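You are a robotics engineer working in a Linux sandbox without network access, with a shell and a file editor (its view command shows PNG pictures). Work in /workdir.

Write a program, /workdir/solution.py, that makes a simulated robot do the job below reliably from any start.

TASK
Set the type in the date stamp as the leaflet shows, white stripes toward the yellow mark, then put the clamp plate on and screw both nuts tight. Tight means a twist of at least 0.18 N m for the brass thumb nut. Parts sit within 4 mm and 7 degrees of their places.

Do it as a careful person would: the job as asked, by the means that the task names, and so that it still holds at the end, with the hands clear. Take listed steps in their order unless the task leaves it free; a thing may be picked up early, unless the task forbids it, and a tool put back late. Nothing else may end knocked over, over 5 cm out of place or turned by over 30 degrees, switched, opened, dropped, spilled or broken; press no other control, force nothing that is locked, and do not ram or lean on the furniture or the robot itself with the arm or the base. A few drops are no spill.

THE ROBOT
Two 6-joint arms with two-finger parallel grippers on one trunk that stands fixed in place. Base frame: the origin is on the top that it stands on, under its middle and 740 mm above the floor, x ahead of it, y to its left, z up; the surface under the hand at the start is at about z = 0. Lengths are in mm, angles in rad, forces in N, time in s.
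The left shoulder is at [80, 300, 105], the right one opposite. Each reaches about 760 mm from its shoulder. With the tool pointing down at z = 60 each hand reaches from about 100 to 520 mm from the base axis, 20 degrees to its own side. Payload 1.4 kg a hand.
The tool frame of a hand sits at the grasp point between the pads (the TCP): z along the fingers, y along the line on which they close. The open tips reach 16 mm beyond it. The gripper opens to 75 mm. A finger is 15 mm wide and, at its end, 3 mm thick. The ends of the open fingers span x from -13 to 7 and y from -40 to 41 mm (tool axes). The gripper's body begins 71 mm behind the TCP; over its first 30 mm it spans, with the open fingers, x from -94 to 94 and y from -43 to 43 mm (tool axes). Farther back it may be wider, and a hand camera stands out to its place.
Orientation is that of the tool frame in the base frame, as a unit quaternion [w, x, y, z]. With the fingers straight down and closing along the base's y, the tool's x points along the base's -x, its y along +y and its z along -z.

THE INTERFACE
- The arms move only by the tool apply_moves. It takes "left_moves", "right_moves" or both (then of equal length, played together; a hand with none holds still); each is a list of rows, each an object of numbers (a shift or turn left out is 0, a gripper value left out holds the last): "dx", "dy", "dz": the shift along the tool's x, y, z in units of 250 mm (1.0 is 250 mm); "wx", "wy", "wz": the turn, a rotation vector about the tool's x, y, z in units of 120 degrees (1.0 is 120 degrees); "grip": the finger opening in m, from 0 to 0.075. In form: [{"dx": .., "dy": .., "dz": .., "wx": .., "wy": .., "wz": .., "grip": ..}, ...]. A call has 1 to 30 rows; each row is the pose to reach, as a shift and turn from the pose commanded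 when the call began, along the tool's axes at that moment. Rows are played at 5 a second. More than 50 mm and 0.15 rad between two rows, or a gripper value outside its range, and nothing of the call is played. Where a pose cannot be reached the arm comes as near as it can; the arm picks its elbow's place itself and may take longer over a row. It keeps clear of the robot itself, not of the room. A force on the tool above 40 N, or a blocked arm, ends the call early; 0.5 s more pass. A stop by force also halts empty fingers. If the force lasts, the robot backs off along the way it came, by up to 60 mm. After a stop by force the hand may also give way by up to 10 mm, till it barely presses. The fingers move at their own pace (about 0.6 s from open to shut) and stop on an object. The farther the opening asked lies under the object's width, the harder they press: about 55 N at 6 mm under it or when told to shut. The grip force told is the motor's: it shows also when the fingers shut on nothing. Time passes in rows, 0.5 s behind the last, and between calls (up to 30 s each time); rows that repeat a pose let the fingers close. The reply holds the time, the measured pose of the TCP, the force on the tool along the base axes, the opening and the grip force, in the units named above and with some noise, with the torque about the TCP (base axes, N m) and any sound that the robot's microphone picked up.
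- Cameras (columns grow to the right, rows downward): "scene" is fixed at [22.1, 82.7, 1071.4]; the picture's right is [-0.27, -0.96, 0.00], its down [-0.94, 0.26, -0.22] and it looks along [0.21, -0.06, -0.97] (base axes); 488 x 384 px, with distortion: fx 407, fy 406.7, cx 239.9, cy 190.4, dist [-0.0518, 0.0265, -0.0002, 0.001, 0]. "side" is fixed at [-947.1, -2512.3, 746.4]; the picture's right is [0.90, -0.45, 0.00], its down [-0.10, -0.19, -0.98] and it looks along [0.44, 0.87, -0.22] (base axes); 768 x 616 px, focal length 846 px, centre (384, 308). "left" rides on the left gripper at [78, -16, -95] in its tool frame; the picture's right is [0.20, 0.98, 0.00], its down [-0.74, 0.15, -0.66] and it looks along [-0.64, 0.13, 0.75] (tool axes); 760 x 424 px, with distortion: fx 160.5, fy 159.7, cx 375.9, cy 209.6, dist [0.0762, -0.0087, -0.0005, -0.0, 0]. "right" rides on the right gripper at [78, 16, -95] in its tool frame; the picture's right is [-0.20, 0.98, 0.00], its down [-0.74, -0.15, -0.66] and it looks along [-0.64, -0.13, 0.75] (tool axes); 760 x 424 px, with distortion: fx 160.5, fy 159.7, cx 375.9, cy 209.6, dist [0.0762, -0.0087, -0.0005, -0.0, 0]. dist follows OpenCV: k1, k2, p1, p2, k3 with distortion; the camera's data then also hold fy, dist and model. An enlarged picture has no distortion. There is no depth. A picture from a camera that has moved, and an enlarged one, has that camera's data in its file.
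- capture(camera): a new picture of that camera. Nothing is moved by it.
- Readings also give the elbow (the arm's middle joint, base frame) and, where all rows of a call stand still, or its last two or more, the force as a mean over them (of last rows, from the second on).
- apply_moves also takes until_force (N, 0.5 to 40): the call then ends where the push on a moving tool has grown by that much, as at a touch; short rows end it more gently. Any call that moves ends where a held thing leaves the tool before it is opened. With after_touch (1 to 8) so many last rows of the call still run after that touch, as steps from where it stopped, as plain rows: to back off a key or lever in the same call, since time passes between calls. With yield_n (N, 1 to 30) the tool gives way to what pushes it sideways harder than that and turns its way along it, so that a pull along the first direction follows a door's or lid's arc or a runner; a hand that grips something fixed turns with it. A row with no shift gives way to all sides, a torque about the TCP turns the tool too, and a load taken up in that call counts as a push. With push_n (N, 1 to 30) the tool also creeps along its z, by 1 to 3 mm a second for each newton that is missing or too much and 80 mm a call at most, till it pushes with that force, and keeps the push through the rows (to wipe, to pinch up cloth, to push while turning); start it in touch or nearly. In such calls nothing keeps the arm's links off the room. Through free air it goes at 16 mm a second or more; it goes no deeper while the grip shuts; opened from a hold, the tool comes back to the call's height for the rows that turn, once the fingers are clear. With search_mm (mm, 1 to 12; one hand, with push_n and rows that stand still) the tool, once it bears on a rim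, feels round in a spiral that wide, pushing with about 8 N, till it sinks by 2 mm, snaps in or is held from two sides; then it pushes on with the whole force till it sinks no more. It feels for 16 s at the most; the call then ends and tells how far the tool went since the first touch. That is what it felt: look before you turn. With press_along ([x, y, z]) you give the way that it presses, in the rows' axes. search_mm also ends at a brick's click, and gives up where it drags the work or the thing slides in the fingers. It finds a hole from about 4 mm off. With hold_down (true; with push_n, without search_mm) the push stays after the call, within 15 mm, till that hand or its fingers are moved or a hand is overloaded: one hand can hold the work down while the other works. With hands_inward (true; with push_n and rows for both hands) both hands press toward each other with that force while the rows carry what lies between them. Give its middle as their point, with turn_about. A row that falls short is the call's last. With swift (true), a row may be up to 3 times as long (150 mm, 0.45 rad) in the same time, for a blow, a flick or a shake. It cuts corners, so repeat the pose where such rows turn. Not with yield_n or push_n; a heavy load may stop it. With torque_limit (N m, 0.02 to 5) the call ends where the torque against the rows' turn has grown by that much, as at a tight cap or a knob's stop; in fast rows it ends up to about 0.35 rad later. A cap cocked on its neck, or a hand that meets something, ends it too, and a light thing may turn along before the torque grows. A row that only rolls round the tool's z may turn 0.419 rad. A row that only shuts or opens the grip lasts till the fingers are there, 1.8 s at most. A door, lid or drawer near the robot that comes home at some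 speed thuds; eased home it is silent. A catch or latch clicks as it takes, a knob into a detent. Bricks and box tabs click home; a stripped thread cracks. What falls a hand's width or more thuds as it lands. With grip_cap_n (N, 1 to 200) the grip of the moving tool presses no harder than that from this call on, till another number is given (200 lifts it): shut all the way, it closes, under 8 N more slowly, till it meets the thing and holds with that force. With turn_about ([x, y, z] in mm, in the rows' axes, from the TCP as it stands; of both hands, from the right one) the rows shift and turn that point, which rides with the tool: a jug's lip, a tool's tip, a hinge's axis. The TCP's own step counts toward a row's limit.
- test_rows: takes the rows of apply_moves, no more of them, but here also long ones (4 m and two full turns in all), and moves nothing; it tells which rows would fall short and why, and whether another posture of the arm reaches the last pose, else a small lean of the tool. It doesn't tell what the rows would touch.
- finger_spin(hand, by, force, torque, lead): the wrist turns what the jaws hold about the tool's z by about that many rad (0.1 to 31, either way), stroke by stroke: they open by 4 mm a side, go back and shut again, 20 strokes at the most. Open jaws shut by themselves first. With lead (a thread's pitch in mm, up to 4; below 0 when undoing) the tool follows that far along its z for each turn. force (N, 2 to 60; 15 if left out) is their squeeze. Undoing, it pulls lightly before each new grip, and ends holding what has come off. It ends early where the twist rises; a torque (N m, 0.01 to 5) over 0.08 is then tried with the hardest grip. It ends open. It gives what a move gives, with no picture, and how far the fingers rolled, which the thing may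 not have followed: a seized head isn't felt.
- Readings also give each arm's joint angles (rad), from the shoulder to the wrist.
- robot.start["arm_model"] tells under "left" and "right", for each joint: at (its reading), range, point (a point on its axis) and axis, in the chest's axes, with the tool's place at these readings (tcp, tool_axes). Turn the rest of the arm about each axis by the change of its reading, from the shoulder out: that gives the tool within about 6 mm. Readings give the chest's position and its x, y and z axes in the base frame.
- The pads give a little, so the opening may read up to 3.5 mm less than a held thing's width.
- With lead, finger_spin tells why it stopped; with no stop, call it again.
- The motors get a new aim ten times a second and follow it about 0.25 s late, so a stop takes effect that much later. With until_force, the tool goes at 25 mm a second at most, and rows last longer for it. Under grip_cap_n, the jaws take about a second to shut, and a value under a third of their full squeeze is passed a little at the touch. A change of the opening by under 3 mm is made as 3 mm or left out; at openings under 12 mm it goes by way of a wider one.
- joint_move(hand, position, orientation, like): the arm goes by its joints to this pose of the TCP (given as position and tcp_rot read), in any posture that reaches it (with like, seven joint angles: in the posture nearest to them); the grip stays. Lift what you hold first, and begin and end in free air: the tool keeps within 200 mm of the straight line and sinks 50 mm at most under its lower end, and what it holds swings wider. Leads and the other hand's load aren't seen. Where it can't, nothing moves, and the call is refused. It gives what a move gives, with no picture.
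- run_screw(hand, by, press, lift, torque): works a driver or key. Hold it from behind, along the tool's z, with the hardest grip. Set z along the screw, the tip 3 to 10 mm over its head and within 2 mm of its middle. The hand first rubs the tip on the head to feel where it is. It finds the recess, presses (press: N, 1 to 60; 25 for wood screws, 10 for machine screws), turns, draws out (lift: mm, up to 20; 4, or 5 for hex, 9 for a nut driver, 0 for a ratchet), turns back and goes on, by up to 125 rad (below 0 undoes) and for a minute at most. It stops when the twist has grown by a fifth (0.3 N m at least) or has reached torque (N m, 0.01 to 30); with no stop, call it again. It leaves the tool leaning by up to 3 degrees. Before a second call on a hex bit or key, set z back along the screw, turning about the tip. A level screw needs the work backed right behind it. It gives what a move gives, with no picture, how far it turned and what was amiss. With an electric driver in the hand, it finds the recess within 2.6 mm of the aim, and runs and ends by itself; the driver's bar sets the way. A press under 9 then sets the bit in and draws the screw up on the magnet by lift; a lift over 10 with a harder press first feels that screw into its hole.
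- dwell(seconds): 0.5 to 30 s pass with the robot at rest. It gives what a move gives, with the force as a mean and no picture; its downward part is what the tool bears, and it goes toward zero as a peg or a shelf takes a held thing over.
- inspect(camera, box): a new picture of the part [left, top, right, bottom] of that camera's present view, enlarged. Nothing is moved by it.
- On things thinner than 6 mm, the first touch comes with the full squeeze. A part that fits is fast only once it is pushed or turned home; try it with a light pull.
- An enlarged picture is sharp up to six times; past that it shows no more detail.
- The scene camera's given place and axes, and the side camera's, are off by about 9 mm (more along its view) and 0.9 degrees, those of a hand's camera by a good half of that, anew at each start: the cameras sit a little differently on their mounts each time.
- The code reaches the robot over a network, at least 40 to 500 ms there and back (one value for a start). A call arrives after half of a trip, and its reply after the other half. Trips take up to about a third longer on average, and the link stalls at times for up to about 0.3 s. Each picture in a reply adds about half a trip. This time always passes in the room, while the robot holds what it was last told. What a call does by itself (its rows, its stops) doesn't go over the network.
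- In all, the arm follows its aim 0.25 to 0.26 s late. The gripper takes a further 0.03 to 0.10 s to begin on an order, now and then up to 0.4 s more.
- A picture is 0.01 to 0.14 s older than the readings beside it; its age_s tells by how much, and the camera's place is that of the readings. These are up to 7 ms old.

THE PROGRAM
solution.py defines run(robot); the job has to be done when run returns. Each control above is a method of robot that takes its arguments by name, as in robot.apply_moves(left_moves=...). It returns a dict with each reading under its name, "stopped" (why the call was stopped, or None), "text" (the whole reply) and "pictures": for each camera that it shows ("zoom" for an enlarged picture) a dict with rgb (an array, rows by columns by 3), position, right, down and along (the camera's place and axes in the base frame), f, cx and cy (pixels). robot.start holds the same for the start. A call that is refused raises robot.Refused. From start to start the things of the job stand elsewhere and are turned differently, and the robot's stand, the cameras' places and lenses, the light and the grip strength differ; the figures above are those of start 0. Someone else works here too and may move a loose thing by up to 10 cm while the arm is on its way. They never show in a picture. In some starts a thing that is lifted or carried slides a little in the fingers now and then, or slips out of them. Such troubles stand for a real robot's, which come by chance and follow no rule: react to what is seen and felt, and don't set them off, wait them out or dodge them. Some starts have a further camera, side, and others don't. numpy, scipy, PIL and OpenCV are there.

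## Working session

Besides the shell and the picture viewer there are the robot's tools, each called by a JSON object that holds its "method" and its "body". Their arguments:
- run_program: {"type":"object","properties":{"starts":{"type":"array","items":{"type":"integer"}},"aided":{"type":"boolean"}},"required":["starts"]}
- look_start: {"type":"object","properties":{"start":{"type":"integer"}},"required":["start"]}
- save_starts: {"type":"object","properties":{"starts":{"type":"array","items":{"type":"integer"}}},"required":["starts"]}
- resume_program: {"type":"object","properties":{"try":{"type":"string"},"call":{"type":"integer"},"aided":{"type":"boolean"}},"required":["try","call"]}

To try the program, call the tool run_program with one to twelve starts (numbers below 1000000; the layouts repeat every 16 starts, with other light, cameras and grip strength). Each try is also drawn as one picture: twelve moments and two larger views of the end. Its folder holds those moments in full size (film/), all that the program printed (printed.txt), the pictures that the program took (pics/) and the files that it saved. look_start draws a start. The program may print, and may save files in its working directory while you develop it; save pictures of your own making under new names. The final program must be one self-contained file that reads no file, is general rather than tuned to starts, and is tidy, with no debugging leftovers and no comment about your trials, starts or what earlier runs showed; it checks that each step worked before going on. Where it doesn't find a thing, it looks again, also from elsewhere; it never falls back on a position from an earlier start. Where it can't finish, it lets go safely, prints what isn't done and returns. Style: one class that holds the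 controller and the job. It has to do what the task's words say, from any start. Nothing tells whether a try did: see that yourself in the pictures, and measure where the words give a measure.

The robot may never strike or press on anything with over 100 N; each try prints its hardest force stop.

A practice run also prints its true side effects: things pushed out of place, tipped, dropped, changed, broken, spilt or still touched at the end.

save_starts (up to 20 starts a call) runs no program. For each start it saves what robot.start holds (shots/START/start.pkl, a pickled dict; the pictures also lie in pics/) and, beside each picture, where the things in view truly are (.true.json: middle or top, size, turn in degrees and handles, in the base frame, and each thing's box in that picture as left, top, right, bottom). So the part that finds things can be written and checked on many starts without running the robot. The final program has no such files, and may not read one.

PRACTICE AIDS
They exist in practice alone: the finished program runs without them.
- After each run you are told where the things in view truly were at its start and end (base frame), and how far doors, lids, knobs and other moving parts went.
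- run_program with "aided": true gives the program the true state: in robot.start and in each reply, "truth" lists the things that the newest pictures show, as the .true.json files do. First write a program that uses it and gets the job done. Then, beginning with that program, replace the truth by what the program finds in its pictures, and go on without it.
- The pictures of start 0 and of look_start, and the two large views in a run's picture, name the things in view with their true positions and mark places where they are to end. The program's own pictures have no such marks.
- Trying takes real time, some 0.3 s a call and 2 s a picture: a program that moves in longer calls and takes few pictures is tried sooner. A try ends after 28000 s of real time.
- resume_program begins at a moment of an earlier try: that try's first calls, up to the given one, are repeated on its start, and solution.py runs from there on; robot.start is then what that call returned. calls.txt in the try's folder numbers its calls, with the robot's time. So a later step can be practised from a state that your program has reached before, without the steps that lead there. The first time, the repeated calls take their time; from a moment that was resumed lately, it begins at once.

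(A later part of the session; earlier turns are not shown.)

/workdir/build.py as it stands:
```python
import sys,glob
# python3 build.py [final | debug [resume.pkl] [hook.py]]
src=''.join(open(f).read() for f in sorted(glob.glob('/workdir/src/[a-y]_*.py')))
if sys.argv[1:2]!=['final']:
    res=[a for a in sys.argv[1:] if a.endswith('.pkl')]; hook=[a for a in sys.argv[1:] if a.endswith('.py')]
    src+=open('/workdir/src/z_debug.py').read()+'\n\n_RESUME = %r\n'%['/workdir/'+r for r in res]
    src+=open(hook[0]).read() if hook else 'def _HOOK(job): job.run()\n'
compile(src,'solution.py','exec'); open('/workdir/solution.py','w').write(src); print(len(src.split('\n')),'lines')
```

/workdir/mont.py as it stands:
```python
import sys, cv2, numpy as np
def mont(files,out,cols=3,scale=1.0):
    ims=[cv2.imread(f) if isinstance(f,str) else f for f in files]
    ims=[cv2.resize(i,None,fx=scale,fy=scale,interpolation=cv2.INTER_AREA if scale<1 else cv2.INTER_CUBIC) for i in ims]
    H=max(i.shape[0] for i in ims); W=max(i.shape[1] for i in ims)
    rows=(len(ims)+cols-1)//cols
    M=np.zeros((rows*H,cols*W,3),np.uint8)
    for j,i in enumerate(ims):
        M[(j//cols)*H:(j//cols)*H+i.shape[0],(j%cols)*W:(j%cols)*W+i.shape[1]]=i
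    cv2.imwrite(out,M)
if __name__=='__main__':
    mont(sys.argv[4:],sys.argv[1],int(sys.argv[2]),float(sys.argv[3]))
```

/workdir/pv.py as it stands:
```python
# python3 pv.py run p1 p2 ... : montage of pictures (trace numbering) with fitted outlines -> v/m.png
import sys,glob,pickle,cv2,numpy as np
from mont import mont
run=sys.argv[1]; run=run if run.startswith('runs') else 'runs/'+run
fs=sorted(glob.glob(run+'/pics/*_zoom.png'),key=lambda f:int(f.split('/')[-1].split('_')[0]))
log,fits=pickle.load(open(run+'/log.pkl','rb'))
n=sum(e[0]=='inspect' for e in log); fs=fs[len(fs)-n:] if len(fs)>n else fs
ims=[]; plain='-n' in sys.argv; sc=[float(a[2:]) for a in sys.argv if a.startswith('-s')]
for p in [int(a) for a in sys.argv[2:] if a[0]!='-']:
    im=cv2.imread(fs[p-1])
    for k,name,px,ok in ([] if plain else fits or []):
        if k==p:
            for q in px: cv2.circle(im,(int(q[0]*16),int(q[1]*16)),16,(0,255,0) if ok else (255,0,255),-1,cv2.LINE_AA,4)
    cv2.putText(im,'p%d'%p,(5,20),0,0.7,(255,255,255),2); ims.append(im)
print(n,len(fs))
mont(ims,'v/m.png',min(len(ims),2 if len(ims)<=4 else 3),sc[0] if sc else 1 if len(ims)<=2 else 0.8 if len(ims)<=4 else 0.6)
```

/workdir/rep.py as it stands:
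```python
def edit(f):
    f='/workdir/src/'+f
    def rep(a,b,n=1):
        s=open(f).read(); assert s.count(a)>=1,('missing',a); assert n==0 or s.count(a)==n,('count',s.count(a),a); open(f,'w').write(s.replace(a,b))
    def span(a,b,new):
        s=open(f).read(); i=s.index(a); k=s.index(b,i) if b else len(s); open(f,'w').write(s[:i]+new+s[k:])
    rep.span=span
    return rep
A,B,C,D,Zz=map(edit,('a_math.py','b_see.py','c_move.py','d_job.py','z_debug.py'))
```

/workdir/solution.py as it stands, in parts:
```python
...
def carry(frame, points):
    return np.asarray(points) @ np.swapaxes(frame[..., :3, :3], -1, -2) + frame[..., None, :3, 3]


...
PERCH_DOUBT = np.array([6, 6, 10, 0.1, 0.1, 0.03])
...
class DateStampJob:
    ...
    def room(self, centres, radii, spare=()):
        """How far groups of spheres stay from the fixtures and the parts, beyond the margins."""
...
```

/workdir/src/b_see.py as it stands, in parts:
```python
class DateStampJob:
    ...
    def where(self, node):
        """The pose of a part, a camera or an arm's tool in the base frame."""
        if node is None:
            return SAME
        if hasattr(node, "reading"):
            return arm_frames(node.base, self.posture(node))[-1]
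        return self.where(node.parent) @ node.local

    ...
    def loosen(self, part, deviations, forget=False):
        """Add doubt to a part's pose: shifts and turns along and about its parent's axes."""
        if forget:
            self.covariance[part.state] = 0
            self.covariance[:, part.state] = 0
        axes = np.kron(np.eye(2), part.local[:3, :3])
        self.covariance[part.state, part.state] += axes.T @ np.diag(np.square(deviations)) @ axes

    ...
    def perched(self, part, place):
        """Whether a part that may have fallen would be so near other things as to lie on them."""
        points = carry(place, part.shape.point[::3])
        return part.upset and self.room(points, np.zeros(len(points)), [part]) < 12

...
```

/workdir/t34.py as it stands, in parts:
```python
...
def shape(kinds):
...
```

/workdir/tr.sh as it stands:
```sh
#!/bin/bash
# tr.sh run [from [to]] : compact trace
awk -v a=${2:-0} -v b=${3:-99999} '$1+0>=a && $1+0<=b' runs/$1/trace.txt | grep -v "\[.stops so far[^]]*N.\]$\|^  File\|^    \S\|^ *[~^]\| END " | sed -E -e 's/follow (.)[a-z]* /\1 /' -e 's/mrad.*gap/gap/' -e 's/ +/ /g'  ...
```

```bash
cd /workdir && W=150 ./tr.sh 049_start130 | sed -n '24,140p' | grep -vE "sup 0.[0-5]"
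```

```text
 15 p3 337.4 PRINT DROP clamp plate [-103.7 7.8 62. 0. 0. 9. ]
 16 p3 338.9 l [388.4 227.8 113.7] err [-0.1 -0.5 0.8] gap 75.0 F [-0.5, 0.1, -2.3] M 0.04
 16 p3 338.9 > recover left
 16 p3 338.9 > recover right
 16 p3 338.9 > search
 16 p3 338.9 > discover scene
 20 p7 338.9 > park left 0
 21 p7 345.9 l [273.2 301.1 182.8] err [-0.6 1.1 3.2] gap 75.0 F [2.1, -0.4, 0.2] M -0.08
 21 p7 345.9 > park right 0
 22 p7 347.8 r [ 264.7 -238.4 180.5] err [ 0.5 -1.5 0.9] gap 20.2 F [0.9, 0.1, 0.0] M 0.02
 22 p7 347.8 > discover scene
 24 p9 347.8 fit clamp plate scene sup 0.69 share 1.00 surp 12.0 [12. -2.6 9.1 0.2 14.8 7.3]
 24 p9 347.8 fit clamp plate scene sup 0.75 share 1.00 surp 12.3 [15.7 -1.2 -3.5 1.7 15. 7.2]
 24 p9 347.8 fit clamp plate scene sup 0.77 share 1.00 surp 18.3 [ 5.7 -4.5 29.4 -2. 14.9 7.6]
 24 p9 347.8 fit clamp plate scene sup 0.70 share 1.00 surp 7.0 [ 8.4 -2.9 14.2 -0.2 3.5 7.3]
 24 p9 347.8 fit clamp plate scene sup 0.81 share 1.00 surp 42.7 [ 13.6 8.4 21.8 -26.5 20.6 2.2]
 27 p12 347.8 > park left 1.1
 28 p12 353.7 l [167.6 112.1 179.5] err [ 1.3 -2.5 -0. ] gap 75.0 F [2.1, 0.5, 0.6] M 0.01
 28 p12 353.7 > park right -0.5
 28 p12 353.7 > discover scene
 30 p14 353.7 fit clamp plate scene sup 0.69 share 0.98 surp 16.0 [ 4.3 -5.4 32.5 -1.2 14.4 3.6]
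 30 p14 353.7 fit clamp plate scene sup 0.74 share 1.00 surp 11.4 [15.1 -3.2 8.6 1.2 17.2 3.4]
 30 p14 353.7 fit clamp plate scene sup 0.73 share 1.00 surp 7.1 [12.8 -2.5 -1.7 1.9 13.5 3.2]
 30 p14 353.7 fit clamp plate scene sup 0.64 share 1.00 surp 9.8 [ 5.1 -4.5 22.6 -0.1 12.6 3.3]
 30 p14 353.7 fit clamp plate scene sup 0.82 share 1.00 surp 6.8 [14.3 -3.2 15.3 1.3 7.9 3.5]
 30 p14 353.7 fit clamp plate scene sup 0.73 share 1.00 surp 24.0 [ 4.4 9.4 26.2 -19.8 14.5 -1.3]
 30 p14 353.7 > visit
 31 p14 356.6 l [173.1 103.8 181. ] err [-0.6 0.7 2.9] gap 75.0 F [2.5, -2.2, 4.7] M 0.03
 32 p15 356.6 fit clamp plate left sup 0.85 share 0.89 surp 6.8 [-4.6 -1.1 2.2 -2. 1. 0.1]
 32 p15 356.6 look left clamp plate True [393.7 222.4 41.8 -9. 18.1 55.2] facing 0
 32 p15 356.6 plan clamp plate ('left', array([ -0. , 0. , 17.5, -0. , 180. , 0. ]), 58)
 32 p15 356.6 > pick clamp plate
 33 p15 361.8 l [406. 239. 98.7] err [0.7 0.5 0.8] gap 75.0 F [-7.0, -0.5, -2.1] M -0.03
 34 p16 361.8 fit clamp plate left sup 0.70 share 0.91 surp 4.3 [-1. 3.9 -2.3 0.9 0.1 0.1]
 34 p16 361.8 look left clamp plate True [393.7 222.5 41.4 -8.9 18.1 55.2] facing 0
 35 p16 363.5 l [402.4 234.6 80.5] err [ 0.1 0.1 -2.8] gap 75.0 F [-4.5, 1.1, -1.1] M 0.04
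 36 p17 363.5 fit clamp plate left sup 0.66 share 0.90 surp 1.4 [-1.6 -0.1 -0.9 0.2 -0.1 -0.2]
 36 p17 363.5 look left clamp plate True [393.7 222.5 41.3 -8.9 18.1 55.2] facing 0
 36 p17 363.5 settle left [ 1.3 -0.1 -1.5] [ 0.3 -0.3 0.7] lag [ 2. -3. -2. 4. -6. 1.]
 37 p17 364.9 l [398.1 229.6 65.5] err [-0.7 -0. -0.8] gap 75.0 F [5.3, 1.7, 0.0] M -0.04
 38 p17 366.0 l [397.4 226.2 56.6] err [ 0.3 -1. 0.3] gap 75.0 F [4.9, -0.1, 0.3] M -0.09
 38 p17 366.0 settle left [-0.7 0.8 0.1] [0. 0. 0.2] lag [ 2. 15. -8. 9. 9. 1.]
 39 p17 367.6 grip left 0 57.5
 40 p17 368.6 l [399.9 228.1 63.3] err [ 2.5 0.4 -0.9] gap 57.5 F [-2.0, -0.3, -3.0] M 0.05
 41 p17 369.9 l [406.9 238.4 92.4] err [ 2.4 1.1 -3.8] gap 57.5 F [-1.3, -0.8, -3.3] M 0.02
 42 p18 369.9 fit clamp plate left sup 0.81 share 0.83 surp 0.3 [ 0.3 -0.2 0.5 -0. -0.2 -0.2]
 42 p18 369.9 hold [ -1. 0.2 15.7 0.3 -179.9 -0. ]
 42 p18 369.9 PRINT TOOK clamp plate tries 1 31 s
 43 p18 373.0 l [360.3 263. 75.4] err [ 0.8 -0.4 -2.8] gap 57.5 F [4.9, -0.4, -0.4] M 0.05
 44 p18 374.1 grip left 75 75.0
 44 p18 374.1 PRINT DROP clamp plate [-104.6 -37.5 62. 0. 0. 132.7]
 45 p18 375.6 l [358.7 262.5 117.3] err [-1.9 -0.8 0.9] gap 75.0 F [-1.5, 0.0, -3.3] M 0.01
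 45 p18 375.6 > recover left
 45 p18 375.6 > recover right
 45 p18 375.6 > search
 45 p18 375.6 > discover scene
```

```bash
cd /workdir && W=150 ./tr.sh 049_start130 | sed -n '140,260p' | grep -vE "sup 0.[0-5]" | head -50; python3 pv.py 049_start130 14 15 -s1.0
```

```text
 50 p23 375.6 > park left 0
 51 p23 380.2 l [273.3 299.8 181.8] err [-0.5 -0.2 2.2] gap 75.0 F [2.0, -1.4, 4.2] M 0.05
 51 p23 380.2 > park right 0
 51 p23 380.2 > discover scene
 53 p25 380.2 fit clamp plate scene sup 0.93 share 1.00 surp 1.8 [-4.7 -1.9 3.7 -6.4 -1. 1.9]
 53 p25 380.2 fit clamp plate scene sup 0.93 share 1.00 surp 10.4 [-3.3 7.9 -0.8 19.3 -1.3 1.7]
 53 p25 380.2 fit clamp plate scene sup 0.87 share 0.95 surp 10.6 [-3.3 3.5 -8. 19.1 -1.4 4.2]
 53 p25 380.2 > visit
 54 p25 383.5 l [282.2 380.9 195.4] err [-1. -0.9 -1.2] gap 75.0 F [-1.1, -2.4, -4.8] M -0.01
 55 p26 383.5 fit clamp plate left sup 0.86 share 0.83 surp 5.3 [ 1.1 -6.8 0. -0.7 0. 0.2]
 55 p26 383.5 look left clamp plate True [ 353.3 274.9 19.2 0.8 -53.6 -169.7] facing 0
 55 p26 383.5 plan clamp plate ('left', array([ -0. , 0. , 17.5, -180. , 0. , 0. ]), 58)
 55 p26 383.5 > pick clamp plate
 56 p26 385.9 l [352.2 309.9 68.9] err [0. 0.8 1. ] gap 66.0 F [-1.7, -0.1, 0.5] M -0.01
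 57 p27 385.9 look left clamp plate False [ 353.3 274.9 19.2 0.8 -53.6 -169.7] facing 0
 57 p27 385.9 PRINT T the clamp plate isn't where it was
 57 p27 385.9 > recover left
 58 p27 387.3 l [350. 309.7 90.5] err [-0.9 -1. 0.5] gap 66.0 F [-1.7, -0.4, -1.8] M 0.01
 58 p27 387.3 > recover right
 58 p27 387.3 > search
 58 p27 387.3 > discover scene
 60 p29 387.3 fit clamp plate scene sup 0.91 share 1.00 surp 2.0 [-4.4 2.8 6.2 -6.5 1.1 -1.5]
 60 p29 387.3 fit clamp plate scene sup 0.65 share 0.91 surp 20.5 [-3.6 5.8 -3.3 27.1 -6.4 0.7]
 60 p29 387.3 fit clamp plate scene sup 0.91 share 1.00 surp 10.9 [-2.7 11.2 3.3 19.2 1.5 -1.1]
 60 p29 387.3 fit clamp plate scene sup 0.85 share 0.95 surp 12.3 [ -2.4 6.1 -12.8 19. -5. 2.4]
 60 p29 387.3 > visit
 61 p29 390.2 l [389.4 397.7 136.3] err [ 0. 0.1 -0.2] gap 66.0 F [0.5, -1.0, -0.7] M 0.07
 62 p30 390.2 look left clamp plate False [ 353.1 274.3 20.9 0.6 -53.9 -169.5] facing 0
 62 p30 390.2 plan clamp plate ('left', array([ 2.8, 0. , 17.3, 179.3, -0. , -15.7]), 58)
 62 p30 390.2 > pick clamp plate
 63 p30 392.0 l [343.2 308.5 70.6] err [1.3 0.8 1.8] gap 66.0 F [5.4, 4.2, 0.8] M 0.0
 64 p31 392.0 look left clamp plate False [ 353.1 274.3 20.9 0.6 -53.9 -169.5] facing 0
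 64 p31 392.0 PRINT T the clamp plate isn't where it was
 64 p31 392.0 > recover left
 65 p31 393.5 l [342. 308.6 91.8] err [-0.4 -0. 1.8] gap 66.0 F [0.5, -0.5, -1.7] M 0.0
 65 p31 393.5 > recover right
 65 p31 393.5 > search
 65 p31 393.5 > discover scene
 67 p33 393.5 fit clamp plate scene sup 0.90 share 1.00 surp 1.8 [-4.8 -1.7 3.5 -6.5 -1. 1.9]
 67 p33 393.5 fit clamp plate scene sup 0.64 share 0.91 surp 19.7 [-4. 0.9 -2.4 27.3 -3.5 3.6]
 67 p33 393.5 fit clamp plate scene sup 0.90 share 1.00 surp 10.3 [-3.4 8.1 -0.9 19.2 -1.3 1.7]
 67 p33 393.5 fit clamp plate scene sup 0.85 share 0.95 surp 10.7 [-3.4 3.6 -7.9 19.2 -1.4 4.2]
 67 p33 393.5 > visit
 68 p33 396.3 l [304.7 314.3 171.4] err [-1.1 -0.1 2.3] gap 66.0 F [-2.8, 1.0, -4.4] M -0.11
 69 p34 396.3 fit clamp plate left sup 0.92 share 1.00 surp 5.9 [ 0.1 -4.5 -2.5 -0.5 -0.7 0.1]
 69 p34 396.3 look left clamp plate True [ 353.4 275. 19. 0.2 -53.6 -169.4] facing 0
 69 p34 396.3 plan clamp plate ('left', array([ 0. , 0. , 17.5, 180. , -0. , -0. ]), 58)
 69 p34 396.3 > pick clamp plate
 70 p34 398.1 l [353. 310.4 67.3] err [ 0.4 1.2 -0.3] gap 66.0 F [-5.2, -3.6, -1.2] M 0.07
 71 p35 398.1 look left clamp plate False [ 353.4 275. 19. 0.2 -53.6 -169.4] facing 0
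59 59
```

```bash
cd /workdir && W=150 ./tr.sh 049_start130 | grep -E "p(26|27|30|31|35) .*fit"; python3 pv.py 049_start130 26 27 30 31 -s0.8
```

```text
 55 p26 383.5 fit clamp plate left sup 0.86 share 0.83 surp 5.3 [ 1.1 -6.8 0. -0.7 0. 0.2]
 57 p27 385.9 fit clamp plate left sup 0.56 share 0.88 surp 6.5 [-0.8 -1.2 3.7 -0.2 0.2 0.1]
 62 p30 390.2 fit clamp plate left sup 0.51 share 0.69 surp 9.5 [ 4.3 -5.9 1.1 -0.7 -0.3 0. ]
 64 p31 392.0 fit clamp plate left sup 0.56 share 0.91 surp 4.3 [-1.6 -3.6 2.6 -0.6 0.4 -0.1]
 71 p35 398.1 fit clamp plate left sup 0.46 share 0.91 surp 2.3 [ 1.8 -1.8 -0.1 -0.3 -0.4 0.1]
59 59
```

View /workdir/v/m.png

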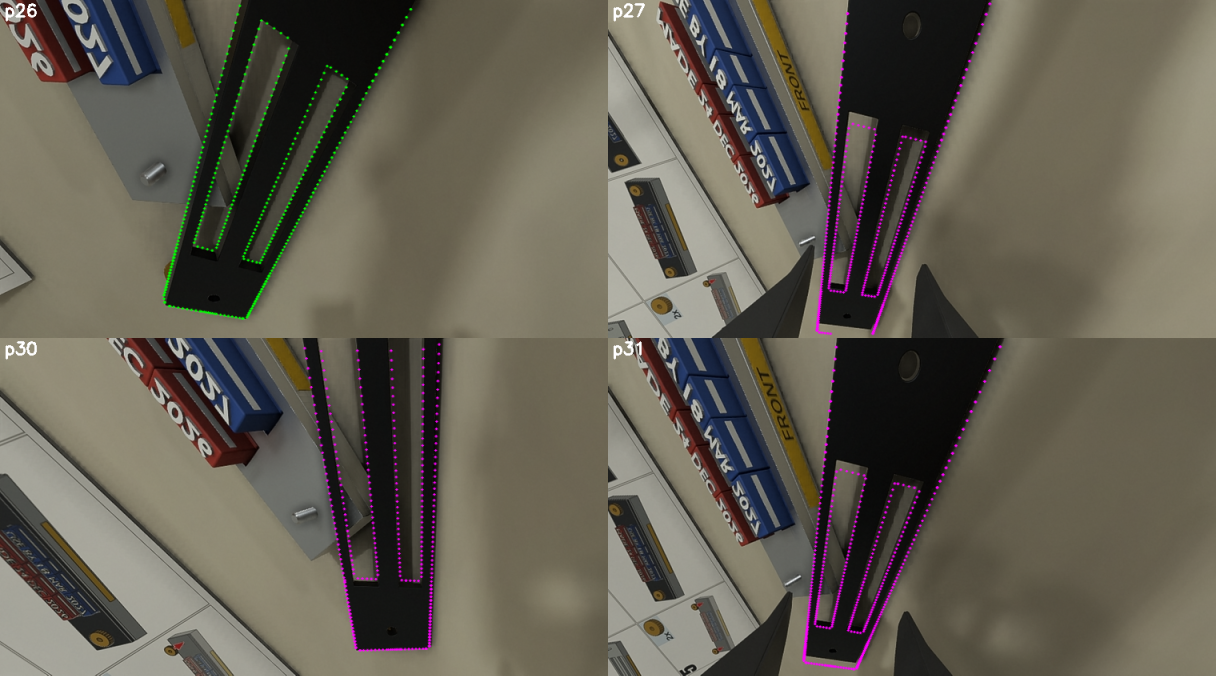

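```bash
cd /workdir && grep -n "def loosen" -A14 src/b_see.py; python3 - <<'E'
from rep import *
B('''        points = carry(place, part.shape.point[::3])
        return part.upset and self.room(points, np.zeros(len(points)), [part]) < 12
''','''        if part.parent is not None or not part.upset:
            return False
        points = carry(place, part.shape.point[::3])
        return self.room(points, np.zeros(len(points)), [part]) < 12
''')
B('''        """Picture a part and refine its pose; tells whether it was made out."""
''','''        """Picture a part and refine its pose; tells whether it was made out."""
        if self.perched(part, self.where(part)):
            self.loosen(part, PERCH_DOUBT / 3)
''')
D('''            if part.parent is None and self.perched(part, self.where(part)):''','''            if self.perched(part, self.where(part)):''')
E
cat > mk40.sh <<'E'
python3 build.py debug runs/046_start136/ck_363.pkl runs/046_start130/ck_290.pkl runs/046_start133/ck_309.pkl runs/046_start143/ck_289.pkl hooks/h40.py; sed -i 's/for attempt in range(32):/for attempt in range(9):/' solution.py
E
bash mk40.sh
```

```text
119:    def loosen(self, part, deviations, forget=False):
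120-        """Add doubt to a part's pose: shifts and turns along and about its parent's axes."""
121-        if forget:
122-            self.covariance[part.state] = 0
123-            self.covariance[:, part.state] = 0
124-        axes = np.kron(np.eye(2), part.local[:3, :3])
125-        self.covariance[part.state, part.state] += axes.T @ np.diag(np.square(deviations)) @ axes
126-
127-    def attach(self, part, parent, place, deviations):
128-        """Note that a part now rides on `parent`, at about this pose in the base frame."""
129-        part.parent, part.local, part.known = parent, inv(self.where(parent)) @ place, True
130-        self.loosen(part, deviations, forget=True)
131-
132-    def relabel(self, part, twin):
133-        """Describe a part by a frame in which it looks the same."""
2351 lines
```

{"method": "resume_program", "body": {"try": "046_start130", "call": 290}}

```text
start 130: the program ran to its end; ended at 513 s after 136 calls; force stops 0; side effects: none; picture: runs/050_start130/film.png
truly, at the start (base frame, mm): type holder middle [317.0, 164.0, 24.0], turned -137.0 degrees; red word block middle [428.0, 401.0, 17.0], turned -67.0 degrees; red day block middle [276.0, -31.0, 17.0], turned 98.0 degrees; red month block middle [245.0, 226.0, 17.0], turned 117.0 degrees; red year block middle [78.0, -110.0, 17.0], turned 161.0 degrees; blue word block middle [157.0, 34.0, 17.0], turned -109.0 degrees; blue day block middle [675.0, 311.0, 17.0], turned -40.0 degrees; blue month block middle [242.0, -106.0, 17.0], turned -16.0 degrees; blue year block middle [549.0, 342.0, 17.0], turned -140.0 degrees; clamp plate middle [405.0, 80.0, 4.0], turned 65.0 degrees; brass thumb nut middle [482.0, 258.0, 7.0], turned 69.0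 degrees; brass thumb nut middle [86.0, -37.0, 7.0], turned 28.0 degrees; date stamp leaflet middle [528.0, -63.0, 133.0], turned -133.0 degrees
truly, at the end (base frame, mm): type holder middle [317.0, 164.0, 24.0], turned -137.0 degrees; red word block middle [297.0, 125.0, 37.0], turned -137.0 degrees; red day block middle [321.0, 147.0, 37.0], turned -137.0 degrees; red month block middle [339.0, 163.0, 37.0], turned -137.0 degrees; red year block middle [362.0, 186.0, 37.0], turned -137.0 degrees; blue word block middle [277.0, 147.0, 37.0], turned -137.0 degrees; blue day block middle [301.0, 170.0, 37.0], turned -137.0 degrees; blue month block middle [318.0, 185.0, 37.0], turned -137.0 degrees; blue year block middle [342.0, 207.0, 37.0], turned -137.0 degrees; clamp plate middle [439.0, 212.0, 20.0], turned -128.0 degrees; brass thumb nut middle [507.0, 236.0, 7.0], turned 73.0 degrees; brass thumb nut middle [86.0, -37.0, 7.0], turned 28.0 degrees; date stamp leaflet middle [528.0, -63.0, 133.0], turned -133.0 degrees
TOOK clamp plate tries 1 14 s
DROP clamp plate [-103.7    7.8   62.     0.     0.     9. ]
FAILED clamp plate
sim 513 s, wall 187 s, 136 calls
```

```bash
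cd /workdir && W=150 ./tr.sh 050_start130 | sed -n '24,400p' | grep -vE "sup 0.[0-6]|recover| l \[| r \[" | head -90
```

```text
 16 p3 338.2 PRINT DROP clamp plate [-103.7 7.8 62. 0. 0. 9. ]
 17 p3 339.6 > search
 17 p3 339.6 > discover scene
 20 p6 339.6 > park left 0
 21 p6 346.0 > park right 0
 22 p6 347.9 > discover scene
 24 p8 347.9 fit clamp plate scene sup 0.86 share 0.80 surp 31.3 [ 4.2 0.4 3.7 34.7 2.1 -2.9]
 24 p8 347.9 fit clamp plate scene sup 0.91 share 0.91 surp 36.2 [ 8.8 0.4 -3.5 36.2 6. -4.2]
 24 p8 347.9 fit clamp plate scene sup 0.91 share 1.00 surp 38.1 [ 9.3 0.5 -9.8 37. 5.3 -4.1]
 24 p8 347.9 fit clamp plate scene sup 0.89 share 0.91 surp 33.3 [ 3.6 0.5 5.5 35.5 3.1 -3.3]
 24 p8 347.9 fit clamp plate scene sup 0.90 share 0.89 surp 39.4 [ 5.6 0.5 -2.4 35.7 15.1 -7.2]
 24 p8 347.9 fit clamp plate scene sup 0.76 share 0.74 surp 2.7 [ 7.9 -4.4 -0.3 -6.8 -2.2 -3.8]
 24 p8 347.9 fit clamp plate scene sup 0.89 share 0.96 surp 3.2 [ 2.4 4.9 7.8 7.5 2.8 -4.3]
 24 p8 347.9 fit clamp plate scene sup 0.77 share 0.81 surp 9.0 [ 1.9 -2.5 -2.8 18.4 0.5 -2.4]
 24 p8 347.9 fit clamp plate scene sup 0.90 share 1.00 surp 9.4 [ 2.8 7.2 4.4 -17.5 2.6 -5.7]
 24 p8 347.9 > visit
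 26 p9 350.9 fit clamp plate left sup 0.90 share 1.00 surp 0.4 [-1.4 -0.5 0.6 -0.6 -0.2 -0.1]
 26 p9 350.9 look left clamp plate True [ 401.7 229.8 36.1 -29.2 35. -115.1] facing 0
 26 p9 350.9 plan clamp plate None
 26 p9 350.9 > shove clamp plate
 28 p10 355.9 fit clamp plate left sup 0.77 share 0.79 surp 2.7 [-0.5 -0.8 -4.1 1.8 0.5 0.5]
 28 p10 355.9 look left clamp plate True [ 399.8 230.7 33.8 -27.3 33.2 -115.3] facing 0
 30 p10 358.1 settle left [-0.7 -0.8 0.4] [-0. 0.1 0.2] lag [-7. 10. 1. -4. 8. -9.]
 34 p10 367.7 > search
 34 p10 367.7 > discover scene
 36 p12 367.7 fit clamp plate scene sup 0.87 share 0.82 surp 16.0 [ 3.2 -0. 8.2 22.1 7.1 -4.7]
 36 p12 367.7 fit clamp plate scene sup 0.88 share 1.00 surp 20.1 [ 6.7 0.1 -0.5 24.7 9.1 -5.4]
 36 p12 367.7 fit clamp plate scene sup 0.74 share 0.88 surp 17.0 [ 8.2 -2.7 -12.2 -23. 7.5 -1.9]
 36 p12 367.7 fit clamp plate scene sup 0.87 share 0.90 surp 17.4 [ 4.4 0. 5.3 23.1 7.9 -5. ]
 36 p12 367.7 fit clamp plate scene sup 0.76 share 0.85 surp 19.1 [ 0.3 0.4 -7.6 22.9 13.1 -6.1]
 36 p12 367.7 fit clamp plate scene sup 0.88 share 1.00 surp 19.3 [ 5.8 0.1 2.2 24.7 -2.4 -2.8]
 36 p12 367.7 fit clamp plate scene sup 0.74 share 0.73 surp 2.3 [ 6.6 -3.7 0.4 6. 0.5 -3.4]
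 36 p12 367.7 fit clamp plate scene sup 0.88 share 1.00 surp 4.6 [ 2.5 5.5 9.7 -4.2 7.1 -7.2]
 36 p12 367.7 fit clamp plate scene sup 0.73 share 0.80 surp 24.0 [ 5.9 -5.9 0.3 29.9 2.2 -2.4]
 36 p12 367.7 fit clamp plate scene sup 0.88 share 1.00 surp 24.6 [ 3.2 7.8 5.4 -28.7 6. -9.3]
 36 p12 367.7 > visit
 38 p13 371.1 look left clamp plate False [ 401.9 229.3 36.8 -26.2 20.2 -118.9] facing 0
 38 p13 371.1 plan clamp plate None
 38 p13 371.1 > shove clamp plate
 40 p14 374.8 fit clamp plate left sup 0.87 share 0.86 surp 0.4 [-1.3 -0.4 -2.8 -0.6 0.3 0.3]
 40 p14 374.8 look left clamp plate True [ 401.3 230.4 34.6 -26.1 20.9 -118.7] facing 0
 41 p14 376.0 settle left [ 0.1 -0.4 -0.3] [ 0. -0. 0.2] lag [-3. 16. -9. 11. 7. -9.]
 46 p14 385.2 > search
 46 p14 385.2 > discover scene
 48 p16 385.2 fit clamp plate scene sup 0.83 share 0.75 surp 16.3 [ 3.1 0. 9. 22.2 7.1 -4.7]
 48 p16 385.2 fit clamp plate scene sup 0.84 share 0.93 surp 19.8 [ 7. 0.1 -1.1 24.4 8.9 -5.3]
 48 p16 385.2 fit clamp plate scene sup 0.85 share 0.93 surp 22.8 [ 10.4 0.2 -10.4 25.2 9.7 -5.6]
 48 p16 385.2 fit clamp plate scene sup 0.85 share 0.80 surp 17.5 [ 4.2 0.1 6.2 23.1 7.9 -5. ]
 48 p16 385.2 fit clamp plate scene sup 0.84 share 0.91 surp 26.5 [ 6.4 0.1 -0.6 23.7 20. -7.7]
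 48 p16 385.2 fit clamp plate scene sup 0.84 share 0.93 surp 19.1 [ 6.1 0.1 2. 24.6 -2.5 -2.8]
 48 p16 385.2 fit clamp plate scene sup 0.84 share 0.92 surp 4.6 [ 2.7 5.4 9.5 -4.3 7. -7.1]
 48 p16 385.2 fit clamp plate scene sup 0.85 share 0.93 surp 24.8 [ 3.6 7.2 4.9 -28.9 5.9 -9.2]
 48 p16 385.2 > visit
 50 p17 388.7 look right clamp plate True [ 402. 229.1 36. -26.2 20.4 -119.1] facing 0
 50 p17 388.7 plan clamp plate None
 50 p17 388.7 > shove clamp plate
 52 p18 392.8 look left clamp plate True [ 400.7 230. 35.1 -25.5 21.5 -118.8] facing 0
 53 p18 393.9 settle left [ 1.2 0.2 -0.1] [-0.2 0. 0.1] lag [-4. 15. -9. 8. -7. 11.]
 57 p18 403.5 > search
 57 p18 403.5 > discover scene
 59 p20 403.5 fit clamp plate scene sup 0.73 share 0.72 surp 12.6 [ -1.1 -2. -2.4 -21.9 3.2 -1.2]
 59 p20 403.5 fit clamp plate scene sup 0.72 share 0.76 surp 16.2 [ 1.2 -1.9 -9.2 -24.4 4.3 -0.9]
 59 p20 403.5 fit clamp plate scene sup 0.73 share 0.85 surp 18.4 [ 4.7 -2. -10.4 -25.9 1.6 -1.6]
 59 p20 403.5 fit clamp plate scene sup 0.73 share 0.72 surp 13.9 [ -0.5 -1.9 -4.2 -22.9 4.1 -1. ]
 59 p20 403.5 fit clamp plate scene sup 0.71 share 0.73 surp 20.0 [ 3.2 -2.1 -9.3 -24.8 9.7 0.2]
 59 p20 403.5 fit clamp plate scene sup 0.75 share 0.75 surp 14.2 [ -2.4 -1.5 -8.4 -22.6 2. -1.2]
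 59 p20 403.5 fit clamp plate scene sup 0.73 share 0.72 surp 0.9 [-2.9 -2.1 -0.6 4.3 2. -1. ]
 59 p20 403.5 fit clamp plate scene sup 0.87 share 0.96 surp 2.5 [-2.1 4.5 6.2 -0.6 6.5 -5.5]
 59 p20 403.5 fit clamp plate scene sup 0.72 share 0.80 surp 20.8 [ 3.8 -4.4 0. 28.3 2.2 -0.6]
 59 p20 403.5 fit clamp plate scene sup 0.89 share 1.00 surp 18.7 [ -1.6 6. 3.1 -25.2 5.9 -7.6]
 59 p20 403.5 > visit
 61 p21 406.4 fit clamp plate right sup 0.78 share 1.00 surp 0.3 [ 0.8 0.9 1.2 -0.5 0. -0.3]
 61 p21 406.4 look right clamp plate True [ 403.6 229.6 35.8 -27.4 26. -120.7] facing 0
 61 p21 406.4 plan clamp plate None
 61 p21 406.4 > shove clamp plate
 63 p22 408.3 look left clamp plate True [ 402.3 230.2 34.3 -26.7 26.4 -120.6] facing 0
 65 p22 410.5 settle left [-0.1 -1. -0.1] [-0.1 -0.1 -0.2] lag [-3. 13. 11. 8. 7. -3.]
 69 p22 420.0 > search
 69 p22 420.0 > discover scene
 71 p24 420.0 fit clamp plate scene sup 0.84 share 0.67 surp 18.0 [-0.3 1. 0.7 25.6 5.7 -3.1]
 71 p24 420.0 fit clamp plate scene sup 0.76 share 0.66 surp 16.3 [ 1.2 -1.8 -9.1 -24.4 4.3 -0.9]
 71 p24 420.0 fit clamp plate scene sup 0.73 share 0.70 surp 19.7 [ -6.8 -1.3 -17.3 -25. 5.8 -0.5]
 71 p24 420.0 fit clamp plate scene sup 0.76 share 0.63 surp 13.8 [ -0.7 -1.9 -4.6 -22.9 3.8 -1.1]
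 71 p24 420.0 fit clamp plate scene sup 0.77 share 0.60 surp 21.4 [ -9.8 -1.4 -13.1 -23.9 12.2 0.7]
 71 p24 420.0 fit clamp plate scene sup 0.77 share 0.66 surp 14.5 [ -3.5 -1.4 -8.9 -22.7 0.9 -1.4]
 71 p24 420.0 fit clamp plate scene sup 0.75 share 0.64 surp 1.1 [-2. -2.2 -0.2 4.5 3.4 -0.3]
 71 p24 420.0 fit clamp plate scene sup 0.87 share 0.85 surp 2.1 [-1.7 3.6 4.5 -0.8 6.1 -5.2]
 71 p24 420.0 fit clamp plate scene sup 0.75 share 0.71 surp 20.8 [-0.7 -2.9 -0.8 28.5 2. -0.6]
 71 p24 420.0 fit clamp plate scene sup 0.88 share 0.91 surp 18.5 [ -2.1 6.5 3.3 -25.1 5.6 -7.3]
 71 p24 420.0 > visit
```

View /workdir/runs/050_start130/film.png

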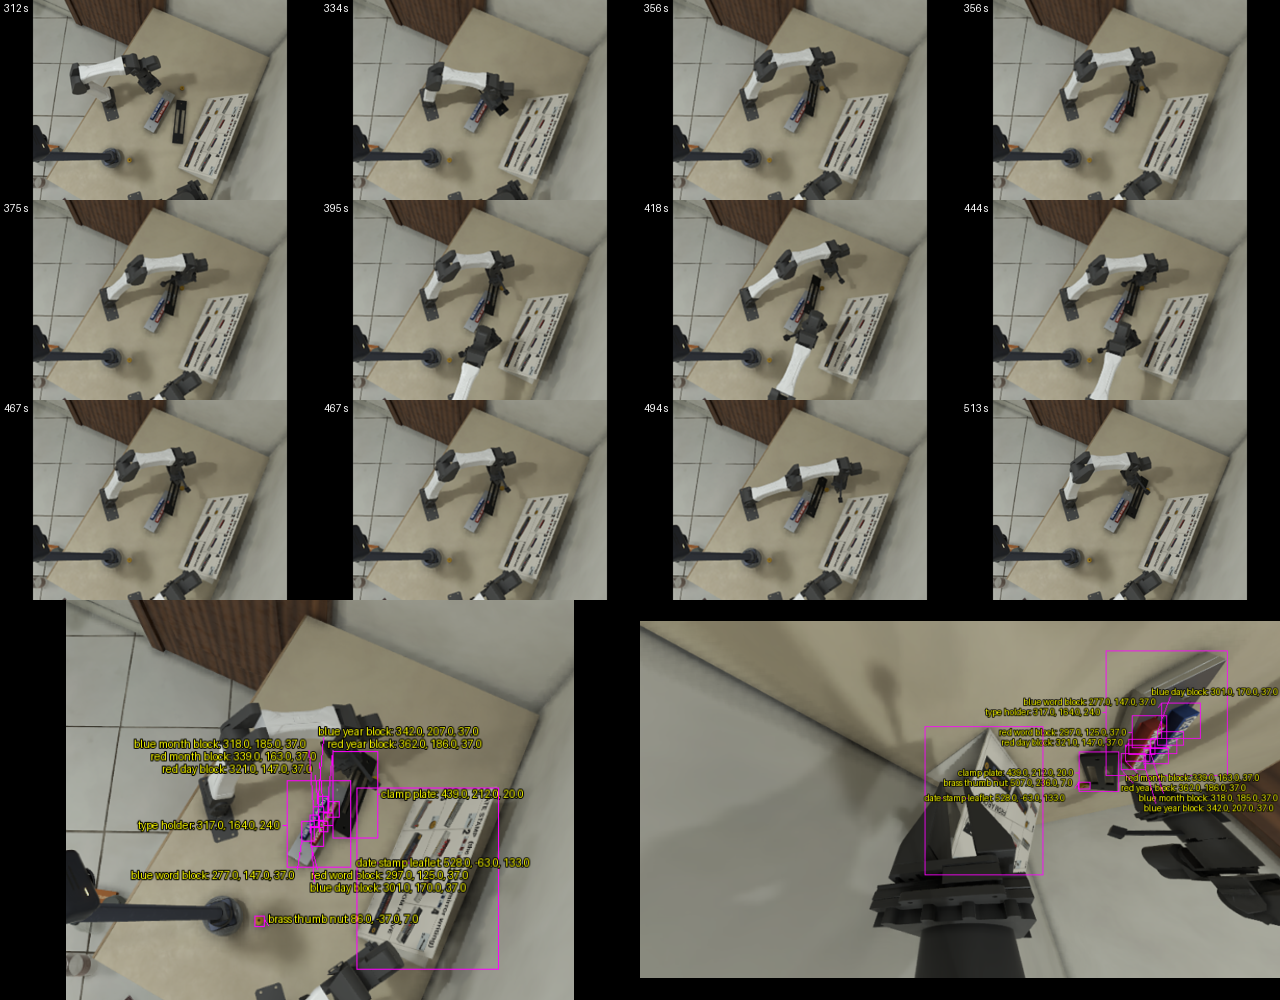

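```bash
cd /workdir && sed -n 1,15p src/c_move.py; sed -n 46,66p src/c_move.py; sed -n 272,411p src/c_move.py; grep -n "^FINGER" -A4 src/a_math.py
```

```text
    # ---------------------------------------------------------------------- keeping clear

    @staticmethod
    def spheres(arm, joints, gap):
        """Centres and radii of spheres that cover an arm, for one posture or many."""
        frames = arm_frames(arm.base, joints)
        wrist = [(WRIST, 0, 0, 36), (66, 0, 64, 41), (0, 0, 0, 40)]
        forearm = [(x, 0, 60, 36) for x in (50, 95, 140, 185)] + [(8, 0, 32, 55)]
        upper_arm = [(0, 0, 255, 50)] + [(0, 0, z, 36) for z in (200, 150, 100, 50, 0)]
        groups = [np.array(group) for group in
                  (hand_spheres(arm.side, gap), wrist, forearm, upper_arm, [(0, 0, -62, 40)])]
        centres = [carry(frames[k], group[:, :3]) for k, group in zip((6, 3, 2, 1, 0), groups)]
        return np.concatenate(centres, -2), np.vstack(groups)[:, 3]

    def clearance(self, arm, postures, gap, spare=(), loaded=True, alone=False):
        """The room round an arm and its load; `alone` supposes the other arm to make way."""
        room = self.own_clearance(arm, postures, gap, alone)
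        spheres = self.spheres(arm, postures, gap)
        centres, radii = stretch(spheres, MOVING_PART)
        if loaded and arm.held is not None:
            tools = arm_frames(arm.base, postures)[-1]
            points = carry(tools @ arm.held.local, arm.held.shape.point[::6])
            small = np.ones(points.shape[-2])
            other = self.partner(arm)
            others = self.spheres(other, self.posture(other), other.gap)
            others = stretch(others, FIXED_PART) if alone else others
            room = np.min([room, apart(points, 4 * small, *stretch(spheres, UPPER_PART)),
                           apart(points, 12 * small, *others)], 0)
            centres, radii = np.concatenate([centres, points], -2), np.r_[radii, small]
        floor = 0 if all(part.known for part in self.parts) else 35    # over what isn't found yet
        room = np.minimum(room, (centres[..., 2] - radii).min(-1) - floor)
        return np.minimum(room, self.room(centres, radii, spare))

    @staticmethod
    def leeway(arm, postures):
            if norm(goal - self.posture(arm)) < 0.1:
                return
            path = self.route(arm, goal, arm.gap)
            if path is not None:
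                self.follow(arm, path)
                return

    # --------------------------------------------------------------------------- planning

    def grasp_costs(self, arm, part, places, grasps, seating=False):
        """What it costs to have each grasp on a part at each place, and at which of its twins."""
        twins = part.shape.twins
        tools = (places[:, None] @ twins)[:, :, None] @ np.array([grasp.tool for grasp in grasps])
        away = tools.copy()
        away[..., :3, 3] += 42 * (Z if seating else -tools[..., :3, 2])
        postures = arm_joints(arm.base, np.array([tools, away]))
        slack = 0.02 if part.parent is arm else 0
        leeway = self.leeway(arm, postures).min(0) + slack
        tilt = np.arccos(np.clip(-tools[..., 2, 2], -1, 1))
        costs = np.full(tilt.shape, np.inf)
        widths = np.array([grasp.width for grasp in grasps])
        spare = [part, self.holder, self.plate] if seating and part not in self.blocks else [part]
        for width in set(widths):
            fit = (leeway > 0.04) & (tilt < 1.1) & (widths == width)
            if fit.any():
                room = self.clearance(arm, postures[:, fit], width + 8, spare, loaded=False,
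                                      alone=True).min(0) + 100 * slack
                costs[fit] = np.where(room > 0, 0.6 * np.exp(-room / 5), np.inf)
        costs += [grasp.cost for grasp in grasps]
        if seating and part in self.nuts:    # there has to be room for the first turn
            turnable = np.all([np.roll(costs, k, 1) < np.inf for k in range(4)], 0)
            strokes = turnable.sum(1, keepdims=True)
            costs += np.where(strokes > 0, 0.4 * np.maximum(4 - strokes, 0), np.inf)
        costs += (8 if seating else 0.8) * tilt ** 2 + 0.4 * np.exp(-np.maximum(leeway, 0) / 0.12)
        for name, failure in part.failures:
            near = norm((tools - failure)[..., :3, :] * (60, 60, 60, 1), axis=(-1, -2)) < 15
            costs += 0.7 * near * (name == arm.name)
        return costs.min(1), costs.argmin(1)

    def relay_places(self, part, rests):
        """Poses on free stretches of the table where a part can be set down to be taken anew."""
        shape = part.shape
        spots = box(np.arange(-60, 640, 30), np.arange(-560, 560, 30), [15])
        spots = spots[(np.c_[spots, np.ones(len(spots))] @ self.table.T).max(1) < -25]
        merit = np.minimum(self.room(spots[:, None], np.zeros(1), [part]), shape.radius + 40)
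        for arm in self.arms:
            distance = norm((spots - arm.base[:3, 3])[:, :2], axis=1)
            merit -= 0.08 * np.maximum(abs(distance - 320) - 80, 0)
        merit -= 0.03 * norm(spots - self.where(part)[:3, 3], axis=1)
        turns = spins(12)[:, None] @ np.array(rests)
        places = []
        for _ in range(9):
            spot = spots[merit.argmax()]
            merit[norm(spots - spot, axis=1) < 80] = -np.inf
            places += list(pose(spot * (1, 1, 0)) @ turns.reshape(-1, 4, 4))
        points = carry(np.array(places), shape.point[::4])
        inside = (points @ self.table[:, :3].T + self.table[:, 3]).max((1, 2)) < 0
        room = self.room(points, np.zeros(points.shape[1]), [part])
        return np.array(places)[inside & (room > 10)]

    def free_seats(self, part):
        """The poses on the holder that a part may take."""
        return [seat for seat in part.places
                if not any(other is not part and other.parent is self.holder and other.known
                           and other.shape.colour == part.shape.colour
                           and norm((other.local - seat)[:3, 3]) < 8 for other in self.parts)]

    def relay_costs(self, arm, part, goals, places, grasps):
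        """The costs and twins of grasp_costs, for goals on the holder and places on the table."""
        return map(np.vstack, zip(self.grasp_costs(arm, part, goals, grasps, seating=True),
                                  self.grasp_costs(arm, part, places, grasps)))

    def plan(self, part):
        """The next move toward a part's seat: an arm and a grasp or, if it is held, where it goes.

        It tries the direct way first, then by setting the part down upright, then in any way.
        """
        seats = self.free_seats(part)
        goals = self.where(self.holder) @ np.array(seats)
        grasps = part.shape.grasps
        # A block that stands free turns with the closing pads, so it may be taken a little askew.
        standing = part in self.blocks and part.parent is None
        twists = np.array([0, -0.2, 0.2, -0.4, 0.4] if standing else [0])
        middle = self.middle(part)
        starts = np.array([pose(middle, twist * Z) @ pose(-middle) @ self.where(part)
                           for twist in twists])
        for rests in ([], part.shape.rests[:1], part.shape.rests):
            places = self.relay_places(part, rests) if rests else goals[:0]
            costs = np.hstack([next(self.relay_costs(arm, part, goals, places, grasps))
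                               for arm in self.arms])
            value = np.r_[np.zeros(len(goals)), np.full(len(places), np.inf)]
            for _ in range(4):
                onward = (costs + value[:, None]).min(0) + 1
                value[len(goals):] = (costs + onward).min(1)[len(goals):]
            if part.parent in self.arms:
                hold = Record(tool=inv(part.local), width=part.parent.gap, cost=0)
                own, twins = self.relay_costs(part.parent, part, goals, places, [hold])
                total = own[:, 0] + value + 1
            else:
                own, twins = np.concatenate([self.grasp_costs(arm, part, starts, grasps)
                                             for arm in self.arms], -1)
                total = (own + onward + 4 * abs(twists)[:, None]).ravel()
            best = total.argmin()
            if total[best] < (np.inf if rests else 2.4):
                twin = part.shape.twins[int(twins.flat[best])]
                if part.parent in self.arms:
                    return Record(seated=best < len(goals), place=[*seats, *places][best] @ twin)
                twist, side, choice = np.unravel_index(best, (len(twists), 2, len(grasps)))
                tool = inv(self.where(part)) @ starts[twist] @ twin @ grasps[choice].tool
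                return Record(arm=self.arms[side], width=grasps[choice].width, tool=tool)
        return None

    def viewpoint(self, arms, parts, weights):
        """An arm and a posture from which its camera sees many of the parts, and their marks."""
        places = np.array([self.where(part) for part in parts])
        targets = np.array([self.middle(part) for part in parts])
        best = Record(merit=-np.inf)
        for arm in arms:
            postures = self.random.uniform((-1.7, -0.7, -0.9, 0, -0.5, -1.9),
                                           (1.7, 1.1, 1.0, 1.5, 0.5, 1.9), (9000, 6))
            tools = arm_frames(arm.base, postures)[-1]
            keep = (abs(tools[:, 2, 3] - 150) < 55) & (tools[:, 2, 2] < -0.75)
            keep &= self.leeway(arm, postures) > 0.06
            postures, cameras = postures[keep], tools[keep] @ self.cameras[arm.name].local
            seen = carry(inv(cameras), targets)
            distance = norm(seen, axis=2)
            across, down = np.moveaxis(seen[..., :2] / np.maximum(seen[..., 2:], 1), -1, 0)
            visible = (abs(across) < 1.2) & (down > -0.85) & (down < -0.25) & (distance < 420)
            eyes = np.moveaxis(carry(inv(places), cameras[:, :3, 3]), 0, 1)
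            worth = np.where([part.shape.mark is not None for part in parts],
                             np.clip(abs(eyes[..., 1]) / distance ** 2 * 800 - 0.8, 0.1, 1), 0.5)
            merit = (visible * worth) @ weights - 0.15 * norm(postures - self.posture(arm), axis=1)
            merit[self.clearance(arm, postures, 75, alone=True) < 25] = -np.inf
            k = merit.argmax()
            if merit[k] > best.merit:
                shown = [parts[i] for i in np.argsort(-worth[k] * weights) if visible[k, i]]
                best = Record(merit=merit[k], arm=arm, posture=postures[k], parts=shown)
        if best.merit == -np.inf:
            raise RuntimeError("there is no place to look from")
        return best
113:FINGER = [(16, -5.5, 5.1, 2.9), (13.6, -8.3, 5.15, 3.3), (-9, -25.7, 5.7, 7), (-50, -58, 10, 21),
114-          (-71, -90, 10, 21)]
115-# The mast between the arms leans back from its foot and bears a head.
116-MAST = [np.vstack([ring(50, 0, 12), ring(50, 55, 12), ring(36, 90, 12)]),
117-        np.vstack([ring(20, 90, 8), ring(20, 545, 8) - 180 * X]),
```

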